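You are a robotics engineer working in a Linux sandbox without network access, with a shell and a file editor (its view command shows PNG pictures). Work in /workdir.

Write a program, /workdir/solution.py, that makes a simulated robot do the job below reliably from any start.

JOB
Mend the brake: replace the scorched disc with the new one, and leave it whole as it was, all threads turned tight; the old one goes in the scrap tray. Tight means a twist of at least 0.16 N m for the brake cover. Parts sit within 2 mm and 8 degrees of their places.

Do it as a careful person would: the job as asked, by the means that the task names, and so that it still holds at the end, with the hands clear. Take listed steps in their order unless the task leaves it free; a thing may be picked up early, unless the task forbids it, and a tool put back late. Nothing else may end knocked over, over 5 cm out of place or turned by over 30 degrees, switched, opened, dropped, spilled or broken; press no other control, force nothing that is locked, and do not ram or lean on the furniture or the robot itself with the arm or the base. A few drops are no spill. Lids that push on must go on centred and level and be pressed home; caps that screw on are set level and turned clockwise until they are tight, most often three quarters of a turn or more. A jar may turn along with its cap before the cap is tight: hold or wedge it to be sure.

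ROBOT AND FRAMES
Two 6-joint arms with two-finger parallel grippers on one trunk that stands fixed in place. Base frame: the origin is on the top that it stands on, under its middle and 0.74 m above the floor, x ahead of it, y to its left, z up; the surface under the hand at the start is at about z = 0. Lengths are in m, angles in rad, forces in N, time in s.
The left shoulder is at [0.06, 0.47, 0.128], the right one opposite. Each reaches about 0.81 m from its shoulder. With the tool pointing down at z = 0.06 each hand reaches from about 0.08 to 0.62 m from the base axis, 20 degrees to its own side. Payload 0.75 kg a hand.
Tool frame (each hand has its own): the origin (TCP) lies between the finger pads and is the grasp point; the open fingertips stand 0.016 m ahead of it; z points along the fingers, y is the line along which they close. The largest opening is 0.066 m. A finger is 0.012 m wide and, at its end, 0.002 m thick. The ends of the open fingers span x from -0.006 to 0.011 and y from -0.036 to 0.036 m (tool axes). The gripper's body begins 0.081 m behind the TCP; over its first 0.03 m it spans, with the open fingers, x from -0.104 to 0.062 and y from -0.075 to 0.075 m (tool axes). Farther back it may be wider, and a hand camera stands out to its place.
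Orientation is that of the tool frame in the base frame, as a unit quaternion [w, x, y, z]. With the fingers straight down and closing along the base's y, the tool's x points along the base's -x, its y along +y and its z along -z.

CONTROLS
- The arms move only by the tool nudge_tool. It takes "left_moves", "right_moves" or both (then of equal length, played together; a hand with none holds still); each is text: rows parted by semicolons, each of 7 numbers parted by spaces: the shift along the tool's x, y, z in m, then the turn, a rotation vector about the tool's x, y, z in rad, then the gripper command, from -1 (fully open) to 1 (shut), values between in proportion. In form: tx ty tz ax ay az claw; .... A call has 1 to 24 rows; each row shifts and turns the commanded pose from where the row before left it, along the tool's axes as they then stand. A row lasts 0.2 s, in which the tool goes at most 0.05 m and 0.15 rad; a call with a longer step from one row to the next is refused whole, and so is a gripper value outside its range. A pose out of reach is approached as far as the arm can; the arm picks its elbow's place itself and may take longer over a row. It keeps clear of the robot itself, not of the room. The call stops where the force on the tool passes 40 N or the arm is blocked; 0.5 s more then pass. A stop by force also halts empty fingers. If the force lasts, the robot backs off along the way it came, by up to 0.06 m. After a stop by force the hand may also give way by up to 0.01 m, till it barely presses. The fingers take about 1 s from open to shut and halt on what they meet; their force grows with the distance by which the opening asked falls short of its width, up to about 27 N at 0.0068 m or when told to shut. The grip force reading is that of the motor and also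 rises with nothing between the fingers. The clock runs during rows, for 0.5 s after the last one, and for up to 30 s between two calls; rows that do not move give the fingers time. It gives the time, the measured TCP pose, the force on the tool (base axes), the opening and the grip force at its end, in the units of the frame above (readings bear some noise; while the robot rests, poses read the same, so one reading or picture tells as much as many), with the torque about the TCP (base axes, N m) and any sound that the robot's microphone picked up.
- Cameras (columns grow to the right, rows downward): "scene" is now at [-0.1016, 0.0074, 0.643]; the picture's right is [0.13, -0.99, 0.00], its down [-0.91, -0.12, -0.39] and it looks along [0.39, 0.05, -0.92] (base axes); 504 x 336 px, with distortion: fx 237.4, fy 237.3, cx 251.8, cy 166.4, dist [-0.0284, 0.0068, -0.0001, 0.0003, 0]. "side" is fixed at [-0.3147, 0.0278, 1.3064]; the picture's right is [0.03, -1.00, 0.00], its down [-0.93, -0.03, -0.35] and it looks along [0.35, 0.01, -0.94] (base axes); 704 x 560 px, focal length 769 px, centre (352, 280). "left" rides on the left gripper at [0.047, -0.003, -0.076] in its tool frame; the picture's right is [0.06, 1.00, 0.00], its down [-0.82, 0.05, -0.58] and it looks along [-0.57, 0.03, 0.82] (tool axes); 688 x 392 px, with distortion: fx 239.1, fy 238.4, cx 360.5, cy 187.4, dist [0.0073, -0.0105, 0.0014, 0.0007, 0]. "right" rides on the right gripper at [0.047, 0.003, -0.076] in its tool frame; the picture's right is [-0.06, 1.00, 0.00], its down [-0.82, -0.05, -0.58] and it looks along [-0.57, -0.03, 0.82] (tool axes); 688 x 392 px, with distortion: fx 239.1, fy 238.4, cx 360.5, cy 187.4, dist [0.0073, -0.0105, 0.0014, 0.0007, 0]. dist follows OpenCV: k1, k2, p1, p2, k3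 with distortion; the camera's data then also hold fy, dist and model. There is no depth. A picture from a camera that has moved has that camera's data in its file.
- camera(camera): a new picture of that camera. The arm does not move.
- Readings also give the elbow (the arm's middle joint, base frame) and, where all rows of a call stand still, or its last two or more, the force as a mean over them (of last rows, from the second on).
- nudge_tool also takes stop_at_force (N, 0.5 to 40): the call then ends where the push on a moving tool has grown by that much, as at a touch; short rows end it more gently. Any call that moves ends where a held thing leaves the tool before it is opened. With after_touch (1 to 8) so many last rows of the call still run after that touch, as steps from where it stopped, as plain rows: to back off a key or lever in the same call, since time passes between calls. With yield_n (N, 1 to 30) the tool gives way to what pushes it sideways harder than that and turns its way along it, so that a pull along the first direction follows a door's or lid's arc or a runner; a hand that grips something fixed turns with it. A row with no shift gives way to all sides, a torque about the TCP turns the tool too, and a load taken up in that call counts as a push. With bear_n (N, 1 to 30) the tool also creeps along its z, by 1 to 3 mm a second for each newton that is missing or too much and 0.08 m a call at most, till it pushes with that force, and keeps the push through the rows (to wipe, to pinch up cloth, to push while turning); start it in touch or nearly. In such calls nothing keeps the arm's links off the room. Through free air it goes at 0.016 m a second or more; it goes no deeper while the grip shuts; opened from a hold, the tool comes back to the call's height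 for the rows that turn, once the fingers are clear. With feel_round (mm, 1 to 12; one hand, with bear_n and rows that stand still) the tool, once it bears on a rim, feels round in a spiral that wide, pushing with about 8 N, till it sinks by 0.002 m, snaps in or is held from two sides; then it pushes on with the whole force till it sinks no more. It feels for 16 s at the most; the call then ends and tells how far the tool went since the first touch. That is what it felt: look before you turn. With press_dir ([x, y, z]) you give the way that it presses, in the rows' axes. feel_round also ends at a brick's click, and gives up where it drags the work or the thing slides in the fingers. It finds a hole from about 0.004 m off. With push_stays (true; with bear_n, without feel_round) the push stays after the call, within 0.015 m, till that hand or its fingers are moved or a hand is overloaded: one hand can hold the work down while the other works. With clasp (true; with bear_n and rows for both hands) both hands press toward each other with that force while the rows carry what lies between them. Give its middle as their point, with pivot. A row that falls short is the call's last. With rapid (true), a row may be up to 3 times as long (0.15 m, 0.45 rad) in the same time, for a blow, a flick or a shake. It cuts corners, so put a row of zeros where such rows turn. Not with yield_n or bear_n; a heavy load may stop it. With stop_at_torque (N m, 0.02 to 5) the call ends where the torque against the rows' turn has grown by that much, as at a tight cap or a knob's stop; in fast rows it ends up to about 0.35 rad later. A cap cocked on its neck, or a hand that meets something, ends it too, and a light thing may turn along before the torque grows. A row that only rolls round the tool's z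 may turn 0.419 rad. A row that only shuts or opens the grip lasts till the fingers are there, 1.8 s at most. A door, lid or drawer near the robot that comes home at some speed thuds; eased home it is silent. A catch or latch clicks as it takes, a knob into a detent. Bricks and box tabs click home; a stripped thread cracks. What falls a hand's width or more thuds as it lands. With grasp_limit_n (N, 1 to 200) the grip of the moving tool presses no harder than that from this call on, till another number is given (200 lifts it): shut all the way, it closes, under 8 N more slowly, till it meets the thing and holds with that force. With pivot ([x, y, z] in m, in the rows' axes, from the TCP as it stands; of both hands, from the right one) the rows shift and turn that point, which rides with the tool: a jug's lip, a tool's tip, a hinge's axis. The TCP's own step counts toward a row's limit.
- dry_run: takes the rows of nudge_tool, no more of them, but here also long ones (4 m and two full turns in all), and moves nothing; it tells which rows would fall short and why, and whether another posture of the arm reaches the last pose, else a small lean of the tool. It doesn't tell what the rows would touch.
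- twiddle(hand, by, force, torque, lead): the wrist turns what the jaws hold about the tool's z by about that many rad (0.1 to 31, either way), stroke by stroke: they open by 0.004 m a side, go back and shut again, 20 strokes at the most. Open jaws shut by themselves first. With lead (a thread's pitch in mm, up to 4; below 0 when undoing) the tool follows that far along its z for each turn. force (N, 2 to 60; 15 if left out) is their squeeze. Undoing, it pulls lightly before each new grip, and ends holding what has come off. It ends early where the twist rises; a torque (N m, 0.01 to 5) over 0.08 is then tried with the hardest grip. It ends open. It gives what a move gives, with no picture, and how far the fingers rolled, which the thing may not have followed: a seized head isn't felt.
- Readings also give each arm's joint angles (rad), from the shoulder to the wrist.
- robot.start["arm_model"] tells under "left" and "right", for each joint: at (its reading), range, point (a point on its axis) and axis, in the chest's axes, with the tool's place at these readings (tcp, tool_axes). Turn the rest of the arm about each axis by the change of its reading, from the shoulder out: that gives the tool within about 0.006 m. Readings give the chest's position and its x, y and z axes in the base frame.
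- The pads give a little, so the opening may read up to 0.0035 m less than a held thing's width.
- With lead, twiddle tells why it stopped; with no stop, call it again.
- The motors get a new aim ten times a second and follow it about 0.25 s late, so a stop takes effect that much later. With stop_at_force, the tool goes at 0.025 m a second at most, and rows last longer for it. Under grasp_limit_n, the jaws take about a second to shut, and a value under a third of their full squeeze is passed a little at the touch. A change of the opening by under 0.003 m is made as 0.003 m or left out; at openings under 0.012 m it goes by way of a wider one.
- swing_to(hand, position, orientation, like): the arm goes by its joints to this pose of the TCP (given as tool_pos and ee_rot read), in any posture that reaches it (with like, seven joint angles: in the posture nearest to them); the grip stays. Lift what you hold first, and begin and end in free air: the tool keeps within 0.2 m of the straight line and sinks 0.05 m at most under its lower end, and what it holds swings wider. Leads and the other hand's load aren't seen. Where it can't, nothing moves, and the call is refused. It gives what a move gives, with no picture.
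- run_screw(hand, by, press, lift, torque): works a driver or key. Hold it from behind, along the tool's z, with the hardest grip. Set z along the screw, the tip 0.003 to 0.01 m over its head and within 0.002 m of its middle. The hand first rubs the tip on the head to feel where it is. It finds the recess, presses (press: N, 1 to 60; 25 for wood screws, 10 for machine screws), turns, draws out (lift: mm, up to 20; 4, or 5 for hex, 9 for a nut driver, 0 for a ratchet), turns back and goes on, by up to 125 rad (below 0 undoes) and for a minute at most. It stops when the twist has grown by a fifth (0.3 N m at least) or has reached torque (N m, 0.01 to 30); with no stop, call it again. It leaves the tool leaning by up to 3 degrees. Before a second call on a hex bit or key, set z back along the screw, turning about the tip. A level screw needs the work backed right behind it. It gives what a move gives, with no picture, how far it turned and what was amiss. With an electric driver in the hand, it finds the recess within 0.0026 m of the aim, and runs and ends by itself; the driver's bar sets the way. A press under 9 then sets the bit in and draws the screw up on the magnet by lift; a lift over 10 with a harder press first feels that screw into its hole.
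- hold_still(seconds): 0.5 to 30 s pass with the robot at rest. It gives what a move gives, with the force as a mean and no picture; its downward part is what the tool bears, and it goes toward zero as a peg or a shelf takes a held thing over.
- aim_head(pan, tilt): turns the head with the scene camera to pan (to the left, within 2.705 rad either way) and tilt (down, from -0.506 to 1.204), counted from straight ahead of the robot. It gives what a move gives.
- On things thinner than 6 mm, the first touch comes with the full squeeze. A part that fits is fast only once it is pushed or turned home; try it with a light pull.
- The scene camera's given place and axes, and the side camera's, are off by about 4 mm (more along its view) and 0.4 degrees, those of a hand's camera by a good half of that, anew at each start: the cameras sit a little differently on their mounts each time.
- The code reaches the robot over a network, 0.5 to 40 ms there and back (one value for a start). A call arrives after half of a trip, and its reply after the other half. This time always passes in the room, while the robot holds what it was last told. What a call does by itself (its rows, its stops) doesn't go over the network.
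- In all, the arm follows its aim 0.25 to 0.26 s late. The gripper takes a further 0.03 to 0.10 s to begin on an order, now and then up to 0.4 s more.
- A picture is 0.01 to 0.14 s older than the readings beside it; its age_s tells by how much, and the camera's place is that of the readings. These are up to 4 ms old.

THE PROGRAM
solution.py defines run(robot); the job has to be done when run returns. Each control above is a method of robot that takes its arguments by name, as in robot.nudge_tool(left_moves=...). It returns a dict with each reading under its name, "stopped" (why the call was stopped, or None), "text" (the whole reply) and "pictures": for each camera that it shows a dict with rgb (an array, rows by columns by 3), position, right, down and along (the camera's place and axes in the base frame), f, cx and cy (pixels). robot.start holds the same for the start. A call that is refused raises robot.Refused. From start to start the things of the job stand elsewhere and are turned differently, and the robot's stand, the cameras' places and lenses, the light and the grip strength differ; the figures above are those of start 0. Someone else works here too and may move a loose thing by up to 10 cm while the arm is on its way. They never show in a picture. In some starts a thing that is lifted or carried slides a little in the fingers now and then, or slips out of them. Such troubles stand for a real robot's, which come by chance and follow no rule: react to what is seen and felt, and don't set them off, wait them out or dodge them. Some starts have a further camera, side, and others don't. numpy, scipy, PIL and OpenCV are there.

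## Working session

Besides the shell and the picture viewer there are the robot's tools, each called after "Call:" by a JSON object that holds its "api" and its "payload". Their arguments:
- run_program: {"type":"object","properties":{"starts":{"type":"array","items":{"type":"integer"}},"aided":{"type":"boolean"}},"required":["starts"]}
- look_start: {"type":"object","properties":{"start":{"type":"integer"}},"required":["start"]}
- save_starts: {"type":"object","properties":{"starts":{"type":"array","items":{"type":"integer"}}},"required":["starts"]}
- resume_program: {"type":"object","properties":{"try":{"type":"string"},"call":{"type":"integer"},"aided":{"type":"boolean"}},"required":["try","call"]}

Start 0 reads:
time_s: 0.0
left_tool_pos: [0.3223, 0.2674, 0.2918]
left_ee_rot: [-0.007, 0.001, 1.0, 0.005]
left_wrist_force: [-0.3, 0.2, -0.1]
left_ft_torque: [0.0, 0.02, 0.02]
left_width: 0.066
left_finger_force: 0.2
left_joint angles: [0.658, -0.061, 0.0, 1.429, 0.0, 1.791, 0.654]
left_elbow: [0.0917, 0.445, 0.431]
right_tool_pos: [0.2862, -0.0297, 0.2415]
right_ee_rot: [-0.006, -0.004, 1.0, -0.01]
right_wrist_force: [0.2, 0.6, 0.0]
right_ft_torque: [0.01, 0.0, 0.02]
right_width: 0.066
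right_finger_force: 0.0
right_joint angles: [1.096, 0.585, 0.0, 0.661, 0.002, 1.918, 1.087]
right_elbow: [0.159, -0.2791, 0.3451]
chest position: [0.0002, 0.0002, 0.1281]
chest axes: [[1.0, 0.0004, 0.0], [-0.0004, 1.0, 0.0], [0.0, 0.0, 1.0]]
head pan, tilt: [0.127, 1.166]
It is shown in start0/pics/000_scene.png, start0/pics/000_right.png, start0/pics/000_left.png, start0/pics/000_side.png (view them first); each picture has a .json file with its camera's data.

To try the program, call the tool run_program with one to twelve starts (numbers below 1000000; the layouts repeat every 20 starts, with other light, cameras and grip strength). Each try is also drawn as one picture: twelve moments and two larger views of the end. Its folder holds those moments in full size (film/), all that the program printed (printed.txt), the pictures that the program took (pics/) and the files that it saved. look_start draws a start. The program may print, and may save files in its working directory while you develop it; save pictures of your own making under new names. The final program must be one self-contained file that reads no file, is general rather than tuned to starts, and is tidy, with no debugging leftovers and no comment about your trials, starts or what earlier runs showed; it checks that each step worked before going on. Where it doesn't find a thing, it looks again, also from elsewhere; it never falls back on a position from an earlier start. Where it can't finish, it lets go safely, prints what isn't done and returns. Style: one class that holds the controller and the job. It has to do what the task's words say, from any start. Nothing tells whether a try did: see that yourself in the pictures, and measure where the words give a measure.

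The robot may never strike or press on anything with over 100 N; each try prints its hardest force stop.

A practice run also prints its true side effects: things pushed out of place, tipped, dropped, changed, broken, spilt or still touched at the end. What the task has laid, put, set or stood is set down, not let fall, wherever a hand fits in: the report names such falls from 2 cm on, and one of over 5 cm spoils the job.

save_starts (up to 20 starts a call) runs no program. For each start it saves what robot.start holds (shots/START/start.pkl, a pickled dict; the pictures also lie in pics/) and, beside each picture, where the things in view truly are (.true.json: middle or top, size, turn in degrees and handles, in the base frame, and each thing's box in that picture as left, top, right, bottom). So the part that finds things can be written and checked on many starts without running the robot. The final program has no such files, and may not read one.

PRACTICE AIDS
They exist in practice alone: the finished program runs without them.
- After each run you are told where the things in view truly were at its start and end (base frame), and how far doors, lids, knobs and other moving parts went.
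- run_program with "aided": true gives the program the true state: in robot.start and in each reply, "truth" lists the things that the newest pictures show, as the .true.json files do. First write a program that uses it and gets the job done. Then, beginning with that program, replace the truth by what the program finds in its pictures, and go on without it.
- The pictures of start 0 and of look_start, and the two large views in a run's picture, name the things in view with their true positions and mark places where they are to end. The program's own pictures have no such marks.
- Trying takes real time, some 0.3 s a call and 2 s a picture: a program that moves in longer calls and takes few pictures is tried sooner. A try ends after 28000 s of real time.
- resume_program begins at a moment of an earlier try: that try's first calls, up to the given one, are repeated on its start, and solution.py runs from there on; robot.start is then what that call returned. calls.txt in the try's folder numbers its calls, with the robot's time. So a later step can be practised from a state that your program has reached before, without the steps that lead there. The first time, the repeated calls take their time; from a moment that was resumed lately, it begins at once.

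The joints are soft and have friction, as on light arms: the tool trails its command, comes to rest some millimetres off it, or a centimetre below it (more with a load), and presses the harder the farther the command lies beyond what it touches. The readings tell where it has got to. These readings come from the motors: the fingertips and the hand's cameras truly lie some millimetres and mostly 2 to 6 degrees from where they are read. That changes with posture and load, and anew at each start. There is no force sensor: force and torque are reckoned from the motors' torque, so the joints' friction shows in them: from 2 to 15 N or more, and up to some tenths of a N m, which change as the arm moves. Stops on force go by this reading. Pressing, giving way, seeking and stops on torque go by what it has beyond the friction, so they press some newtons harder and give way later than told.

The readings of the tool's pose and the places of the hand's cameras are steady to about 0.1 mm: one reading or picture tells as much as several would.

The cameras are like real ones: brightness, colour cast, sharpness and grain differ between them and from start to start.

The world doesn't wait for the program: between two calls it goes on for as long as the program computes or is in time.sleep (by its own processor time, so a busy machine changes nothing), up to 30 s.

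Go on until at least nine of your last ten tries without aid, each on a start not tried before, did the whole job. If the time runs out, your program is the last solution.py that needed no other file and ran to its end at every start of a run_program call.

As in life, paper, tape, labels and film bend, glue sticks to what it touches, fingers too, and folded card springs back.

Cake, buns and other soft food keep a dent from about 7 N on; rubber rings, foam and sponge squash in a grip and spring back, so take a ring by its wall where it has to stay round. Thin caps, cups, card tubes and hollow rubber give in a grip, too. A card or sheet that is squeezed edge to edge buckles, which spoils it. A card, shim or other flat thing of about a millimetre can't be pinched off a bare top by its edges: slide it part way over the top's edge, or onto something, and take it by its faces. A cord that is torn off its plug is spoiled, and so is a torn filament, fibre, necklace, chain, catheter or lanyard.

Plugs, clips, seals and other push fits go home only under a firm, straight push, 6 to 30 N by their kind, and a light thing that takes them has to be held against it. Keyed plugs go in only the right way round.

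```bash
cd /workdir; ls -laR . | head -50; cat start0/pics/*.json; nproc; free -g; python3 -c "import numpy, scipy, cv2, PIL; print(numpy.__version__, scipy.__version__, cv2.__version__, PIL.__version__)"
```

```text
.:
total 16
drwxr-xr-x  4 agent agent 4096 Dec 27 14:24 .
drwxr-xr-x 22 root  root  4096 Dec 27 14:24 ..
drwxr-xr-x  2 agent agent 4096 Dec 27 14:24 pics
drwxr-xr-x  3 agent agent 4096 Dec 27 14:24 start0

./pics:
total 8
drwxr-xr-x 2 agent agent 4096 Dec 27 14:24 .
drwxr-xr-x 4 agent agent 4096 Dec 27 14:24 ..

./start0:
total 12
drwxr-xr-x 3 agent agent 4096 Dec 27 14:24 .
drwxr-xr-x 4 agent agent 4096 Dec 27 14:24 ..
drwxr-xr-x 2 agent agent 4096 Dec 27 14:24 pics

./start0/pics:
total 1236
drwxr-xr-x 2 agent agent   4096 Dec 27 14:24 .
drwxr-xr-x 3 agent agent   4096 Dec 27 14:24 ..
-rw-r--r-- 1 agent agent    276 Jan  1  1970 000_left.json
-rw-r--r-- 1 agent agent 294074 Jan  1  1970 000_left.png
-rw-r--r-- 1 agent agent    276 Jan  1  1970 000_right.json
-rw-r--r-- 1 agent agent 282022 Jan  1  1970 000_right.png
-rw-r--r-- 1 agent agent    277 Jan  1  1970 000_scene.json
-rw-r--r-- 1 agent agent 204546 Jan  1  1970 000_scene.png
-rw-r--r-- 1 agent agent    198 Jan  1  1970 000_side.json
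-rw-r--r-- 1 agent agent 455962 Jan  1  1970 000_side.png
{"position": [0.2764, 0.2641, 0.3676], "right": [-0.0594, 0.9982, 0.0106], "down": [0.8236, 0.0429, 0.5656], "along": [0.5641, 0.0423, -0.8246], "f": 239.1, "cx": 360.5, "cy": 187.4, "fy": 238.4, "dist": [0.0073, -0.0105, 0.0014, 0.0007, 0], "model": "radial", "age_s": 0.036}{"position": [0.2401, -0.0256, 0.3174], "right": [0.0493, 0.9986, -0.02], "down": [0.8232, -0.0293, 0.567], "along": [0.5656, -0.0443, -0.8235], "f": 239.1, "cx": 360.5, "cy": 187.4, "fy": 238.4, "dist": [0.0073, -0.0105, 0.0014, 0.0007, 0], "model": "radial", "age_s": 0.041}{"position": [-0.1016, 0.0074, 0.643], "right": [0.1274, -0.9919, 0.0], "down": [-0.9118, -0.1171, -0.3935], "along": [0.3903, 0.0501, -0.9193], "f": 237.4, "cx": 251.8, "cy": 166.4, "fy": 237.3, "dist": [-0.0284, 0.0068, -0.0001, 0.0003, 0], "model": "radial", "age_s": 0.041}{"position": [-0.3147, 0.0278, 1.3064], "right": [0.0314, -0.9995, 0.0], "down": [-0.9346, -0.0293, -0.3546], "along": [0.3544, 0.0111, -0.935], "f": 769.3, "cx": 352.0, "cy": 280.0, "age_s": 0.039}2
               total        used        free      shared  buff/cache   available
Mem:               3           0           3           0           0           3
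Swap:              0           0           0
2.3.5 1.16.1 4.12.0 12.3.0
```

View /workdir/start0/pics/000_scene.png

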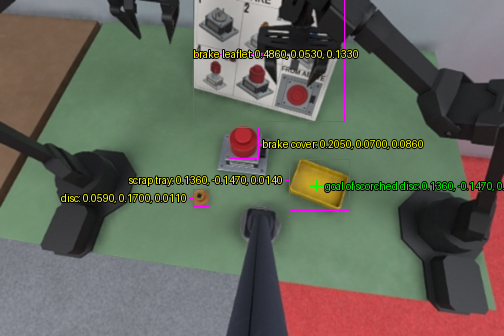

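View /workdir/start0/pics/000_right.png

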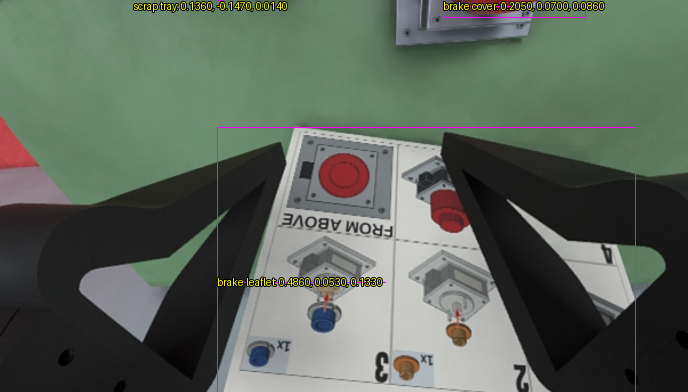

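View /workdir/start0/pics/000_left.png

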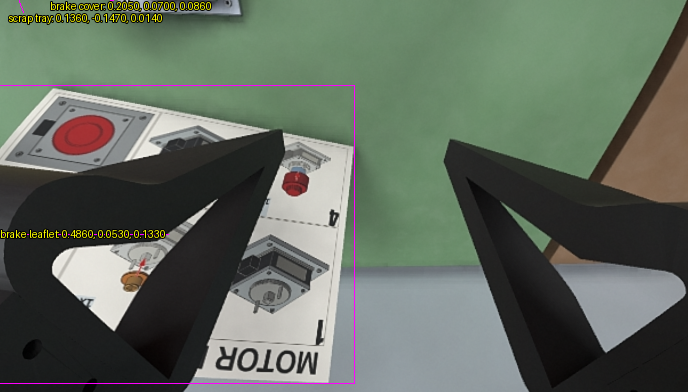

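View /workdir/start0/pics/000_side.png

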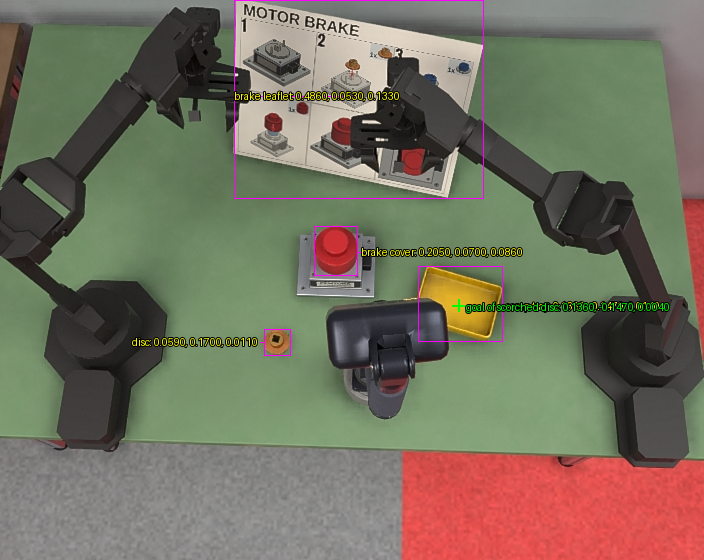

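Call:
{"api": "save_starts", "payload": {"starts": [0,1,2,3,4,5,6,7,8,9,10,11,12,13,14,15,16,17,18,19]}}

```text
shots/0: start.pkl, pics/000_scene.true.json, pics/000_right.true.json, pics/000_left.true.json, pics/000_side.true.json
shots/1: start.pkl, pics/000_scene.true.json, pics/000_right.true.json, pics/000_left.true.json, pics/000_side.true.json
shots/2: start.pkl, pics/000_scene.true.json, pics/000_right.true.json, pics/000_left.true.json, pics/000_side.true.json
shots/3: start.pkl, pics/000_scene.true.json, pics/000_right.true.json, pics/000_left.true.json, pics/000_side.true.json
shots/4: start.pkl, pics/000_scene.true.json, pics/000_right.true.json, pics/000_left.true.json, pics/000_side.true.json
shots/5: start.pkl, pics/000_scene.true.json, pics/000_right.true.json, pics/000_left.true.json, pics/000_side.true.json
shots/6: start.pkl, pics/000_scene.true.json, pics/000_right.true.json, pics/000_left.true.json, pics/000_side.true.json
shots/7: start.pkl, pics/000_scene.true.json, pics/000_right.true.json, pics/000_left.true.json, pics/000_side.true.json
shots/8: start.pkl, pics/000_scene.true.json, pics/000_right.true.json, pics/000_left.true.json, pics/000_side.true.json
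shots/9: start.pkl, pics/000_scene.true.json, pics/000_right.true.json, pics/000_left.true.json, pics/000_side.true.json
shots/10: start.pkl, pics/000_scene.true.json, pics/000_right.true.json, pics/000_left.true.json, pics/000_side.true.json
shots/11: start.pkl, pics/000_scene.true.json, pics/000_right.true.json, pics/000_left.true.json, pics/000_side.true.json
shots/12: start.pkl, pics/000_scene.true.json, pics/000_right.true.json, pics/000_left.true.json, pics/000_side.true.json
shots/13: start.pkl, pics/000_scene.true.json, pics/000_right.true.json, pics/000_left.true.json, pics/000_side.true.json
shots/14: start.pkl, pics/000_scene.true.json, pics/000_right.true.json, pics/000_left.true.json, pics/000_side.true.json
shots/15: start.pkl, pics/000_scene.true.json, pics/000_right.true.json, pics/000_left.true.json, pics/000_side.true.json
shots/16: start.pkl, pics/000_scene.true.json, pics/000_right.true.json, pics/000_left.true.json, pics/000_side.true.json
shots/17: start.pkl, pics/000_scene.true.json, pics/000_right.true.json, pics/000_left.true.json, pics/000_side.true.json
shots/18: start.pkl, pics/000_scene.true.json, pics/000_right.true.json, pics/000_left.true.json, pics/000_side.true.json
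shots/19: start.pkl, pics/000_scene.true.json, pics/000_right.true.json, pics/000_left.true.json, pics/000_side.true.json
```

```bash
cd /workdir; ls shots/0 shots/0/pics; cat shots/0/pics/000_side.true.json; echo; python3 -c "
import pickle
d=pickle.load(open('shots/0/start.pkl','rb'))
for k,v in d.items():
    if k=='pictures':
        for c,p in v.items(): print(c,{a:(b if a!='rgb' else b.shape) for a,b in p.items()})
    else: print(k,repr(v))
"
```

```text
shots/0:
pics
start.pkl

shots/0/pics:
000_left.json
000_left.png
000_left.true.json
000_right.json
000_right.png
000_right.true.json
000_scene.json
000_scene.png
000_scene.true.json
000_side.json
000_side.png
000_side.true.json
{"time_s": 0.0, "things": [{"name": "disc", "centre": [0.059, 0.17, 0.011], "size": [0.046, 0.046, 0.021], "yaw": 77.0, "tilt": 0, "foot_top_z": [0.0, 0.021], "box": [264, 329, 290, 355]}, {"name": "brake cover", "centre": [0.205, 0.07, 0.086], "size": [0.074, 0.074, 0.064], "yaw": -90.0, "tilt": 0, "foot_top_z": [0.054, 0.118], "box": [314, 226, 357, 275]}, {"name": "brake tray", "top": [0.136, -0.147, 0.004], "size": [0.134, 0.094], "yaw": -105.0}, {"name": "brake leaflet", "centre": [0.486, 0.053, 0.133], "size": [0.42, 0.193, 0.265], "yaw": -101.0, "tilt": 0, "foot_top_z": [0.0, 0.265], "box": [234, 0, 483, 198]}, {"name": "scrap tray", "centre": [0.136, -0.147, 0.014], "size": [0.14, 0.1, 0.028], "yaw": -105.0, "tilt": 0, "foot_top_z": [0.0, 0.028], "box": [418, 266, 502, 341]}]}
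stopped None
text 'time_s: 0.0\nleft_tool_pos: [0.3223, 0.2674, 0.2918]\nleft_ee_rot: [-0.007, 0.001, 1.0, 0.005]\nleft_wrist_force: [-0.3, 0.2, -0.1]\nleft_ft_torque: [0.0, 0.02, 0.02]\nleft_width: 0.066\nleft_finger_force: 0.2\nleft_joint angles: [0.658, -0.061, 0.0, 1.429, 0.0, 1.791, 0.654]\nleft_elbow: [0.0917, 0.445, 0.431]\nright_tool_pos: [0.2862, -0.0297, 0.2415]\nright_ee_rot: [-0.006, -0.004, 1.0, -0.01]\nright_wrist_force: [0.2, 0.6, 0.0]\nright_ft_torque: [0.01, 0.0, 0.02]\nright_width: 0.066\nright_finger_force: 0.0\nright_joint angles: [1.096, 0.585, 0.0, 0.661, 0.002, 1.918, 1.087]\nright_elbow: [0.159, -0.2791, 0.3451]\nchest position: [0.0002, 0.0002, 0.1281]\nchest axes: [[1.0, 0.0004, 0.0], [-0.0004, 1.0, 0.0], [0.0, 0.0, 1.0]]\nhead pan, tilt: [0.127, 1.166]'
time_s 0.0
left_tool_pos [0.3223, 0.2674, 0.2918]
left_ee_rot [-0.007, 0.001, 1.0, 0.005]
left_wrist_force [-0.3, 0.2, -0.1]
left_ft_torque [0.0, 0.02, 0.02]
left_width 0.066
left_finger_force 0.2
left_joint angles [0.658, -0.061, 0.0, 1.429, 0.0, 1.791, 0.654]
left_elbow [0.0917, 0.445, 0.431]
right_tool_pos [0.2862, -0.0297, 0.2415]
right_ee_rot [-0.006, -0.004, 1.0, -0.01]
right_wrist_force [0.2, 0.6, 0.0]
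right_ft_torque [0.01, 0.0, 0.02]
right_width 0.066
right_finger_force 0.0
right_joint angles [1.096, 0.585, 0.0, 0.661, 0.002, 1.918, 1.087]
right_elbow [0.159, -0.2791, 0.3451]
chest position [0.0002, 0.0002, 0.1281]
chest axes [[1.0, 0.0004, 0.0], [-0.0004, 1.0, 0.0], [0.0, 0.0, 1.0]]
head pan, tilt [0.127, 1.166]
scene {'position': array([-0.1016,  0.0074,  0.643 ]), 'right': array([ 0.1274, -0.9919,  0.    ]), 'down': array([-0.9118, -0.1171, -0.3935]), 'along': array([ 0.3903,  0.0501, -0.9193]), 'f': 237.4, 'cx': 251.8, 'cy': 166.4, 'fy': 237.3, 'dist': array([-0.0284,  0.0068, -0.0001,  0.0003,  0.    ]), 'model': 'radial', 'age_s': 0.041, 'rgb': (336, 504, 3)}
right {'position': array([ 0.2401, -0.0256,  0.3174]), 'right': array([ 0.0493,  0.9986, -0.02  ]), 'down': array([ 0.8232, -0.0293,  0.567 ]), 'along': array([ 0.5656, -0.0443, -0.8235]), 'f': 239.1, 'cx': 360.5, 'cy': 187.4, 'fy': 238.4, 'dist': array([ 0.0073, -0.0105,  0.0014,  0.0007,  0.    ]), 'model': 'radial', 'age_s': 0.041, 'rgb': (392, 688, 3)}
left {'position': array([0.2764, 0.2641, 0.3676]), 'right': array([-0.0594,  0.9982,  0.0106]), 'down': array([0.8236, 0.0429, 0.5656]), 'along': array([ 0.5641,  0.0423, -0.8246]), 'f': 239.1, 'cx': 360.5, 'cy': 187.4, 'fy': 238.4, 'dist': array([ 0.0073, -0.0105,  0.0014,  0.0007,  0.    ]), 'model': 'radial', 'age_s': 0.036, 'rgb': (392, 688, 3)}
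side {'position': array([-0.3147,  0.0278,  1.3064]), 'right': array([ 0.0314, -0.9995,  0.    ]), 'down': array([-0.9346, -0.0293, -0.3546]), 'along': array([ 0.3544,  0.0111, -0.935 ]), 'f': 769.3, 'cx': 352.0, 'cy': 280.0, 'age_s': 0.039, 'rgb': (560, 704, 3)}
arm_model {'left': {'at': [0.65747, -0.06126, 0.0, 1.42995, 0.00087, 1.79001, 0.65467], 'range': [[-3.05433, 3.05433], [-1.81514, 1.22173], [0.0, 0.0], [0.03491, 3.10669], [-3.05433, 3.05433], [-1.8326, 2.19911], [-3.05433, 3.05433]], 'point': [[0.06, 0.47, -0.048], [0.06, 0.47, 0.0], [0.06, 0.47, 0.0], [0.0925, 0.4449, 0.3031], [0.2476, 0.3252, 0.3433], [0.3251, 0.2653, 0.3634], [0.3237, 0.2663, 0.2586]], 'axis': [[0.0, 0.0, -1.0], [0.6111, 0.7915, 0.0], [0.0, 0.0, 0.0], [0.6111, 0.7915, 0.0], [-0.7754, 0.5987, -0.2008], [0.6113, 0.7914, -0.0008], [0.014, -0.0097, 0.9999]], 'slides': [False, False, False, False, False, False, False], 'tcp': [0.3224, 0.2673, 0.1636], 'tool_axes': [[-0.9999, 0.0022, 0.0132], [0.0023, 1.0, 0.0097], [-0.0132, 0.0097, -0.9999]]}, 'right': {'at': [1.09554, 0.58486, 0.0, 0.66148, 0.00227, 1.91847, 1.08699], 'range': [[-3.05433, 3.05433], [-1.81514, 1.22173], [0.0, 0.0], [0.03491, 3.10669], [-3.05433, 3.05433], [-1.8326, 2.19911], [-3.05433, 3.05433]], 'point': [[0.06, -0.47, -0.048], [0.06, -0.47, 0.0], [0.06, -0.47, 0.0], [0.1585, -0.2786, 0.2173], [0.2453, -0.11, 0.2811], [0.2886, -0.0258, 0.3129], [0.2873, -0.0278, 0.2082]], 'axis': [[0.0, 0.0, 1.0], [-0.8891, 0.4576, 0.0], [0.0, 0.0, 0.0], [-0.8891, 0.4576, 0.0], [0.4338, 0.8427, 0.3188], [-0.8895, 0.457, 0.0021], [-0.0125, -0.0197, -0.9997]], 'slides': [False, False, False, False, False, False, False], 'tcp': [0.2862, -0.0297, 0.1133], 'tool_axes': [[-0.9999, -0.0083, 0.0119], [-0.0085, 0.9998, -0.0196], [-0.0117, -0.0197, -0.9997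]]}}
```

```bash
cd /workdir; python3 -c "
import json
for s in range(20):
    d=json.load(open(f'shots/{s}/pics/000_side.true.json'))
    print(s, json.dumps(d))
"
```

```text
0 {"time_s": 0.0, "things": [{"name": "disc", "centre": [0.059, 0.17, 0.011], "size": [0.046, 0.046, 0.021], "yaw": 77.0, "tilt": 0, "foot_top_z": [0.0, 0.021], "box": [264, 329, 290, 355]}, {"name": "brake cover", "centre": [0.205, 0.07, 0.086], "size": [0.074, 0.074, 0.064], "yaw": -90.0, "tilt": 0, "foot_top_z": [0.054, 0.118], "box": [314, 226, 357, 275]}, {"name": "brake tray", "top": [0.136, -0.147, 0.004], "size": [0.134, 0.094], "yaw": -105.0}, {"name": "brake leaflet", "centre": [0.486, 0.053, 0.133], "size": [0.42, 0.193, 0.265], "yaw": -101.0, "tilt": 0, "foot_top_z": [0.0, 0.265], "box": [234, 0, 483, 198]}, {"name": "scrap tray", "centre": [0.136, -0.147, 0.014], "size": [0.14, 0.1, 0.028], "yaw": -105.0, "tilt": 0, "foot_top_z": [0.0, 0.028], "box": [418, 266, 502, 341]}]}
1 {"time_s": 0.0, "things": [{"name": "disc", "centre": [0.292, 0.144, 0.011], "size": [0.046, 0.046, 0.021], "yaw": 61.0, "tilt": 0, "foot_top_z": [0.0, 0.021], "box": [241, 295, 267, 320]}, {"name": "brake cover", "centre": [0.255, 0.02, 0.086], "size": [0.074, 0.074, 0.064], "yaw": -90.0, "tilt": 0, "foot_top_z": [0.054, 0.118], "box": [302, 265, 346, 314]}, {"name": "brake tray", "top": [0.158, -0.181, 0.004], "size": [0.134, 0.094], "yaw": -115.0}, {"name": "brake leaflet", "centre": [0.518, 0.121, 0.133], "size": [0.42, 0.193, 0.265], "yaw": -84.0, "tilt": 0, "foot_top_z": [0.0, 0.265], "box": [69, 48, 353, 280]}, {"name": "scrap tray", "centre": [0.158, -0.181, 0.014], "size": [0.14, 0.1, 0.028], "yaw": -115.0, "tilt": 0, "foot_top_z": [0.0, 0.028], "box": [409, 283, 492, 348]}]}
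2 {"time_s": 0.0, "things": [{"name": "disc", "centre": [0.146, 0.113, 0.011], "size": [0.046, 0.046, 0.021], "yaw": -116.0, "tilt": 0, "foot_top_z": [0.0, 0.021], "box": [289, 298, 316, 324]}, {"name": "brake cover", "centre": [0.255, 0.02, 0.086], "size": [0.074, 0.074, 0.064], "yaw": -90.0, "tilt": 0, "foot_top_z": [0.054, 0.118], "box": [327, 206, 371, 256]}, {"name": "brake tray", "top": [0.17, -0.147, 0.004], "size": [0.134, 0.094], "yaw": -91.0}, {"name": "brake leaflet", "centre": [0.43, 0.125, 0.133], "size": [0.42, 0.193, 0.265], "yaw": -83.0, "tilt": 0, "foot_top_z": [0.0, 0.265], "box": [128, 31, 405, 235]}, {"name": "scrap tray", "centre": [0.17, -0.147, 0.014], "size": [0.14, 0.1, 0.028], "yaw": -91.0, "tilt": 0, "foot_top_z": [0.0, 0.028], "box": [407, 249, 494, 313]}]}
3 {"time_s": 0.0, "things": [{"name": "disc", "centre": [0.262, 0.269, 0.011], "size": [0.046, 0.046, 0.021], "yaw": -150.0, "tilt": 0, "foot_top_z": [0.0, 0.021], "box": [194, 256, 229, 288]}, {"name": "brake cover", "centre": [0.205, 0.07, 0.086], "size": [0.074, 0.074, 0.064], "yaw": -90.0, "tilt": 0, "foot_top_z": [0.054, 0.118], "box": [331, 258, 394, 330]}, {"name": "brake tray", "top": [0.162, -0.138, 0.004], "size": [0.134, 0.094], "yaw": -76.0}, {"name": "brake leaflet", "centre": [0.468, 0.037, 0.133], "size": [0.42, 0.193, 0.265], "yaw": -96.0, "tilt": 0, "foot_top_z": [0.0, 0.265], "box": [228, 0, 592, 223]}, {"name": "scrap tray", "centre": [0.162, -0.138, 0.014], "size": [0.14, 0.1, 0.028], "yaw": -76.0, "tilt": 0, "foot_top_z": [0.0, 0.028], "box": [464, 303, 598, 377]}]}
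4 {"time_s": 0.0, "things": [{"name": "disc", "centre": [0.199, 0.181, 0.011], "size": [0.046, 0.046, 0.021], "yaw": 51.0, "tilt": 0, "foot_top_z": [0.0, 0.021], "box": [180, 269, 214, 303]}, {"name": "brake cover", "centre": [0.205, -0.03, 0.086], "size": [0.074, 0.074, 0.064], "yaw": -90.0, "tilt": 0, "foot_top_z": [0.054, 0.118], "box": [318, 198, 377, 264]}, {"name": "brake tray", "top": [0.097, -0.163, 0.004], "size": [0.134, 0.094], "yaw": -112.0}, {"name": "brake leaflet", "centre": [0.422, -0.032, 0.133], "size": [0.42, 0.193, 0.265], "yaw": -91.0, "tilt": 0, "foot_top_z": [0.0, 0.265], "box": [105, 0, 476, 196]}, {"name": "scrap tray", "centre": [0.097, -0.163, 0.014], "size": [0.14, 0.1, 0.028], "yaw": -112.0, "tilt": 0, "foot_top_z": [0.0, 0.028], "box": [407, 253, 522, 343]}]}
5 {"time_s": 0.0, "things": [{"name": "disc", "centre": [0.155, 0.197, 0.011], "size": [0.046, 0.046, 0.021], "yaw": -177.0, "tilt": 0, "foot_top_z": [0.0, 0.021], "box": [235, 346, 261, 372]}, {"name": "brake cover", "centre": [0.155, -0.03, 0.086], "size": [0.074, 0.074, 0.064], "yaw": -90.0, "tilt": 0, "foot_top_z": [0.054, 0.118], "box": [316, 235, 360, 284]}, {"name": "brake tray", "top": [0.201, -0.293, 0.004], "size": [0.134, 0.094], "yaw": -89.0}, {"name": "brake leaflet", "centre": [0.428, 0.029, 0.133], "size": [0.42, 0.193, 0.265], "yaw": -103.0, "tilt": 0, "foot_top_z": [0.0, 0.265], "box": [30, 33, 338, 286]}, {"name": "scrap tray", "centre": [0.201, -0.293, 0.014], "size": [0.14, 0.1, 0.028], "yaw": -89.0, "tilt": 0, "foot_top_z": [0.0, 0.028], "box": [378, 123, 462, 205]}]}
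6 {"time_s": 0.0, "things": [{"name": "disc", "centre": [0.221, 0.19, 0.011], "size": [0.046, 0.046, 0.021], "yaw": 70.0, "tilt": 0, "foot_top_z": [0.0, 0.021], "box": [295, 161, 321, 185]}, {"name": "brake cover", "centre": [0.155, 0.02, 0.086], "size": [0.074, 0.074, 0.064], "yaw": -90.0, "tilt": 0, "foot_top_z": [0.054, 0.118], "box": [325, 221, 372, 273]}, {"name": "brake tray", "top": [0.175, -0.239, 0.004], "size": [0.134, 0.094], "yaw": -95.0}, {"name": "brake leaflet", "centre": [0.398, -0.015, 0.133], "size": [0.42, 0.193, 0.265], "yaw": -84.0, "tilt": 0, "foot_top_z": [0.0, 0.265], "box": [334, 0, 647, 294]}, {"name": "scrap tray", "centre": [0.175, -0.239, 0.014], "size": [0.14, 0.1, 0.028], "yaw": -95.0, "tilt": 0, "foot_top_z": [0.0, 0.028], "box": [419, 307, 522, 410]}]}
7 {"time_s": 0.0, "things": [{"name": "disc", "centre": [0.098, 0.172, 0.011], "size": [0.046, 0.046, 0.021], "yaw": -104.0, "tilt": 0, "foot_top_z": [0.0, 0.021], "box": [273, 264, 300, 289]}, {"name": "brake cover", "centre": [0.205, 0.07, 0.086], "size": [0.074, 0.074, 0.064], "yaw": -90.0, "tilt": 0, "foot_top_z": [0.054, 0.118], "box": [349, 225, 394, 276]}, {"name": "brake tray", "top": [0.126, -0.131, 0.004], "size": [0.134, 0.094], "yaw": -59.0}, {"name": "brake leaflet", "centre": [0.461, 0.024, 0.133], "size": [0.42, 0.193, 0.265], "yaw": -87.0, "tilt": 0, "foot_top_z": [0.0, 0.265], "box": [355, 12, 643, 273]}, {"name": "scrap tray", "centre": [0.126, -0.131, 0.014], "size": [0.14, 0.1, 0.028], "yaw": -59.0, "tilt": 0, "foot_top_z": [0.0, 0.028], "box": [389, 334, 480, 407]}]}
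8 {"time_s": 0.0, "things": [{"name": "disc", "centre": [0.176, 0.234, 0.011], "size": [0.046, 0.046, 0.021], "yaw": -4.0, "tilt": 0, "foot_top_z": [0.0, 0.021], "box": [223, 171, 248, 194]}, {"name": "brake cover", "centre": [0.155, 0.02, 0.086], "size": [0.074, 0.074, 0.064], "yaw": -90.0, "tilt": 0, "foot_top_z": [0.054, 0.118], "box": [304, 205, 348, 255]}, {"name": "brake tray", "top": [0.084, -0.242, 0.004], "size": [0.134, 0.094], "yaw": -57.0}, {"name": "brake leaflet", "centre": [0.377, 0.027, 0.133], "size": [0.42, 0.193, 0.265], "yaw": -75.0, "tilt": 0, "foot_top_z": [0.0, 0.265], "box": [264, 17, 533, 224]}, {"name": "scrap tray", "centre": [0.084, -0.242, 0.014], "size": [0.14, 0.1, 0.028], "yaw": -57.0, "tilt": 0, "foot_top_z": [0.0, 0.028], "box": [393, 320, 480, 383]}]}
9 {"time_s": 0.0, "things": [{"name": "disc", "centre": [0.058, 0.1, 0.011], "size": [0.046, 0.046, 0.021], "yaw": 77.0, "tilt": 0, "foot_top_z": [0.0, 0.021], "box": [380, 342, 412, 374]}, {"name": "brake cover", "centre": [0.255, 0.02, 0.086], "size": [0.074, 0.074, 0.064], "yaw": -90.0, "tilt": 0, "foot_top_z": [0.054, 0.118], "box": [212, 296, 272, 355]}, {"name": "brake tray", "top": [0.178, -0.182, 0.004], "size": [0.134, 0.094], "yaw": -108.0}, {"name": "brake leaflet", "centre": [0.521, 0.043, 0.133], "size": [0.42, 0.193, 0.265], "yaw": -91.0, "tilt": 0, "foot_top_z": [0.0, 0.265], "box": [0, 215, 156, 560]}, {"name": "scrap tray", "centre": [0.178, -0.182, 0.014], "size": [0.14, 0.1, 0.028], "yaw": -108.0, "tilt": 0, "foot_top_z": [0.0, 0.028], "box": [234, 143, 312, 241]}]}
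10 {"time_s": 0.0, "things": [{"name": "disc", "centre": [0.096, 0.128, 0.011], "size": [0.046, 0.046, 0.021], "yaw": 81.0, "tilt": 0, "foot_top_z": [0.0, 0.021], "box": [233, 258, 262, 285]}, {"name": "brake cover", "centre": [0.155, -0.03, 0.086], "size": [0.074, 0.074, 0.064], "yaw": -90.0, "tilt": 0, "foot_top_z": [0.054, 0.118], "box": [327, 234, 377, 291]}, {"name": "brake tray", "top": [0.037, -0.155, 0.004], "size": [0.134, 0.094], "yaw": -64.0}, {"name": "brake leaflet", "centre": [0.418, -0.041, 0.133], "size": [0.42, 0.193, 0.265], "yaw": -102.0, "tilt": 0, "foot_top_z": [0.0, 0.265], "box": [299, 0, 582, 270]}, {"name": "scrap tray", "centre": [0.037, -0.155, 0.014], "size": [0.14, 0.1, 0.028], "yaw": -64.0, "tilt": 0, "foot_top_z": [0.0, 0.028], "box": [342, 344, 440, 417]}]}
11 {"time_s": 0.0, "things": [{"name": "disc", "centre": [0.198, 0.188, 0.011], "size": [0.046, 0.046, 0.021], "yaw": 125.0, "tilt": 0, "foot_top_z": [0.0, 0.021], "box": [300, 183, 327, 208]}, {"name": "brake cover", "centre": [0.255, 0.02, 0.086], "size": [0.074, 0.074, 0.064], "yaw": -90.0, "tilt": 0, "foot_top_z": [0.054, 0.118], "box": [386, 190, 435, 243]}, {"name": "brake tray", "top": [0.145, -0.199, 0.004], "size": [0.134, 0.094], "yaw": -56.0}, {"name": "brake leaflet", "centre": [0.497, 0.004, 0.133], "size": [0.42, 0.193, 0.265], "yaw": -87.0, "tilt": 0, "foot_top_z": [0.0, 0.265], "box": [379, 0, 704, 259]}, {"name": "scrap tray", "centre": [0.145, -0.199, 0.014], "size": [0.14, 0.1, 0.028], "yaw": -56.0, "tilt": 0, "foot_top_z": [0.0, 0.028], "box": [415, 329, 512, 407]}]}
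12 {"time_s": 0.0, "things": [{"name": "disc", "centre": [0.132, 0.186, 0.011], "size": [0.046, 0.046, 0.021], "yaw": -137.0, "tilt": 0, "foot_top_z": [0.0, 0.021], "box": [306, 234, 332, 258]}, {"name": "brake cover", "centre": [0.155, 0.07, 0.086], "size": [0.074, 0.074, 0.064], "yaw": -90.0, "tilt": 0, "foot_top_z": [0.054, 0.118], "box": [346, 247, 392, 298]}, {"name": "brake tray", "top": [0.123, -0.126, 0.004], "size": [0.134, 0.094], "yaw": -106.0}, {"name": "brake leaflet", "centre": [0.404, 0.147, 0.133], "size": [0.42, 0.193, 0.265], "yaw": -84.0, "tilt": 0, "foot_top_z": [0.0, 0.265], "box": [336, 4, 616, 291]}, {"name": "scrap tray", "centre": [0.123, -0.126, 0.014], "size": [0.14, 0.1, 0.028], "yaw": -106.0, "tilt": 0, "foot_top_z": [0.0, 0.028], "box": [382, 337, 470, 438]}]}
13 {"time_s": 0.0, "things": [{"name": "disc", "centre": [0.143, 0.278, 0.011], "size": [0.046, 0.046, 0.021], "yaw": 13.0, "tilt": 0, "foot_top_z": [0.0, 0.021], "box": [188, 300, 213, 324]}, {"name": "brake cover", "centre": [0.155, 0.07, 0.086], "size": [0.074, 0.074, 0.064], "yaw": -90.0, "tilt": 0, "foot_top_z": [0.054, 0.118], "box": [288, 275, 332, 323]}, {"name": "brake tray", "top": [0.142, -0.149, 0.004], "size": [0.134, 0.094], "yaw": -72.0}, {"name": "brake leaflet", "centre": [0.334, -0.06, 0.133], "size": [0.42, 0.193, 0.265], "yaw": -93.0, "tilt": 0, "foot_top_z": [0.0, 0.265], "box": [267, 114, 531, 284]}]}
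14 {"time_s": 0.0, "things": [{"name": "disc", "centre": [0.055, 0.13, 0.011], "size": [0.046, 0.046, 0.021], "yaw": 29.0, "tilt": 0, "foot_top_z": [0.0, 0.021], "box": [299, 313, 324, 338]}, {"name": "brake cover", "centre": [0.255, 0.02, 0.086], "size": [0.074, 0.074, 0.064], "yaw": -90.0, "tilt": 0, "foot_top_z": [0.054, 0.118], "box": [331, 175, 374, 223]}, {"name": "brake tray", "top": [0.258, -0.173, 0.004], "size": [0.134, 0.094], "yaw": -101.0}, {"name": "scrap tray", "centre": [0.258, -0.173, 0.014], "size": [0.14, 0.1, 0.028], "yaw": -101.0, "tilt": 0, "foot_top_z": [0.0, 0.028], "box": [415, 164, 492, 220]}, {"name": "brake leaflet", "centre": [0.454, 0.02, 0.133], "size": [0.42, 0.193, 0.265], "yaw": -91.0, "tilt": 0, "foot_top_z": [0.0, 0.265], "box": [213, 0, 461, 176]}]}
15 {"time_s": 0.0, "things": [{"name": "disc", "centre": [0.208, 0.104, 0.011], "size": [0.046, 0.046, 0.021], "yaw": 47.0, "tilt": 0, "foot_top_z": [0.0, 0.021], "box": [351, 273, 370, 292]}, {"name": "brake cover", "centre": [0.155, -0.08, 0.086], "size": [0.074, 0.074, 0.064], "yaw": -90.0, "tilt": 0, "foot_top_z": [0.054, 0.118], "box": [418, 298, 454, 333]}, {"name": "brake tray", "top": [0.08, -0.239, 0.004], "size": [0.134, 0.094], "yaw": -104.0}, {"name": "brake leaflet", "centre": [0.415, -0.189, 0.133], "size": [0.42, 0.193, 0.265], "yaw": -94.0, "tilt": 0, "foot_top_z": [0.0, 0.265], "box": [402, 134, 638, 287]}, {"name": "scrap tray", "centre": [0.08, -0.239, 0.014], "size": [0.14, 0.1, 0.028], "yaw": -104.0, "tilt": 0, "foot_top_z": [0.0, 0.028], "box": [456, 333, 529, 397]}]}
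16 {"time_s": 0.0, "things": [{"name": "disc", "centre": [0.098, 0.108, 0.011], "size": [0.046, 0.046, 0.021], "yaw": -1.0, "tilt": 0, "foot_top_z": [0.0, 0.021], "box": [436, 249, 463, 277]}, {"name": "brake cover", "centre": [0.155, -0.03, 0.086], "size": [0.074, 0.074, 0.064], "yaw": -90.0, "tilt": 0, "foot_top_z": [0.054, 0.118], "box": [344, 273, 393, 322]}, {"name": "brake tray", "top": [0.116, -0.238, 0.004], "size": [0.134, 0.094], "yaw": -103.0}, {"name": "brake leaflet", "centre": [0.357, 0.079, 0.133], "size": [0.42, 0.193, 0.265], "yaw": -95.0, "tilt": 0, "foot_top_z": [0.0, 0.265], "box": [286, 350, 627, 522]}, {"name": "scrap tray", "centre": [0.116, -0.238, 0.014], "size": [0.14, 0.1, 0.028], "yaw": -103.0, "tilt": 0, "foot_top_z": [0.0, 0.028], "box": [194, 235, 290, 312]}]}
17 {"time_s": 0.0, "things": [{"name": "disc", "centre": [0.176, 0.256, 0.011], "size": [0.046, 0.046, 0.021], "yaw": 15.0, "tilt": 0, "foot_top_z": [0.0, 0.021], "box": [279, 243, 302, 265]}, {"name": "brake cover", "centre": [0.155, 0.07, 0.086], "size": [0.074, 0.074, 0.064], "yaw": -90.0, "tilt": 0, "foot_top_z": [0.054, 0.118], "box": [350, 272, 391, 318]}, {"name": "brake tray", "top": [0.147, -0.135, 0.004], "size": [0.134, 0.094], "yaw": -117.0}, {"name": "brake leaflet", "centre": [0.391, -0.006, 0.133], "size": [0.42, 0.193, 0.265], "yaw": -88.0, "tilt": 0, "foot_top_z": [0.0, 0.265], "box": [341, 81, 626, 306]}, {"name": "scrap tray", "centre": [0.147, -0.135, 0.014], "size": [0.14, 0.1, 0.028], "yaw": -117.0, "tilt": 0, "foot_top_z": [0.0, 0.028], "box": [422, 311, 509, 402]}]}
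18 {"time_s": 0.0, "things": [{"name": "disc", "centre": [0.218, 0.203, 0.011], "size": [0.046, 0.046, 0.021], "yaw": 42.0, "tilt": 0, "foot_top_z": [0.0, 0.021], "box": [232, 190, 265, 221]}, {"name": "brake cover", "centre": [0.205, 0.02, 0.086], "size": [0.074, 0.074, 0.064], "yaw": -90.0, "tilt": 0, "foot_top_z": [0.054, 0.118], "box": [325, 229, 384, 295]}, {"name": "brake tray", "top": [0.288, -0.233, 0.004], "size": [0.134, 0.094], "yaw": -92.0}, {"name": "brake leaflet", "centre": [0.426, 0.088, 0.133], "size": [0.42, 0.193, 0.265], "yaw": -86.0, "tilt": 0, "foot_top_z": [0.0, 0.265], "box": [236, 0, 575, 251]}, {"name": "scrap tray", "centre": [0.288, -0.233, 0.014], "size": [0.14, 0.1, 0.028], "yaw": -92.0, "tilt": 0, "foot_top_z": [0.0, 0.028], "box": [486, 265, 616, 385]}]}
19 {"time_s": 0.0, "things": [{"name": "disc", "centre": [0.16, 0.22, 0.011], "size": [0.046, 0.046, 0.021], "yaw": 170.0, "tilt": 0, "foot_top_z": [0.0, 0.021], "box": [326, 170, 349, 192]}, {"name": "brake cover", "centre": [0.205, 0.02, 0.086], "size": [0.074, 0.074, 0.064], "yaw": -90.0, "tilt": 0, "foot_top_z": [0.054, 0.118], "box": [393, 216, 437, 264]}, {"name": "brake tray", "top": [0.063, -0.174, 0.004], "size": [0.134, 0.094], "yaw": -99.0}, {"name": "brake leaflet", "centre": [0.43, 0.123, 0.133], "size": [0.42, 0.193, 0.265], "yaw": -77.0, "tilt": 0, "foot_top_z": [0.0, 0.265], "box": [372, 0, 650, 262]}, {"name": "scrap tray", "centre": [0.063, -0.174, 0.014], "size": [0.14, 0.1, 0.028], "yaw": -99.0, "tilt": 0, "foot_top_z": [0.0, 0.028], "box": [359, 334, 441, 429]}]}
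```

```bash
cd /workdir; mkdir -p v; python3 -c "
import cv2, numpy as np
for cam,name in (('scene','scene'),('side','side')):
  for k in range(2):
    ims=[cv2.imread(f'shots/{s}/pics/000_{cam}.png') for s in range(10*k,10*k+10)]
    ims=[cv2.resize(i,(504,336 if cam=='scene' else 400)) for i in ims]
    for j,i in enumerate(ims): cv2.putText(i,str(10*k+j),(5,20),0,0.7,(0,255,255),2)
    ims+= [np.zeros_like(ims[0])]*2
    cv2.imwrite(f'v/{name}{k}.png',np.vstack([np.hstack(ims[3*r:3*r+3]) for r in range(4)]))
"
```

```text
(no output)
```

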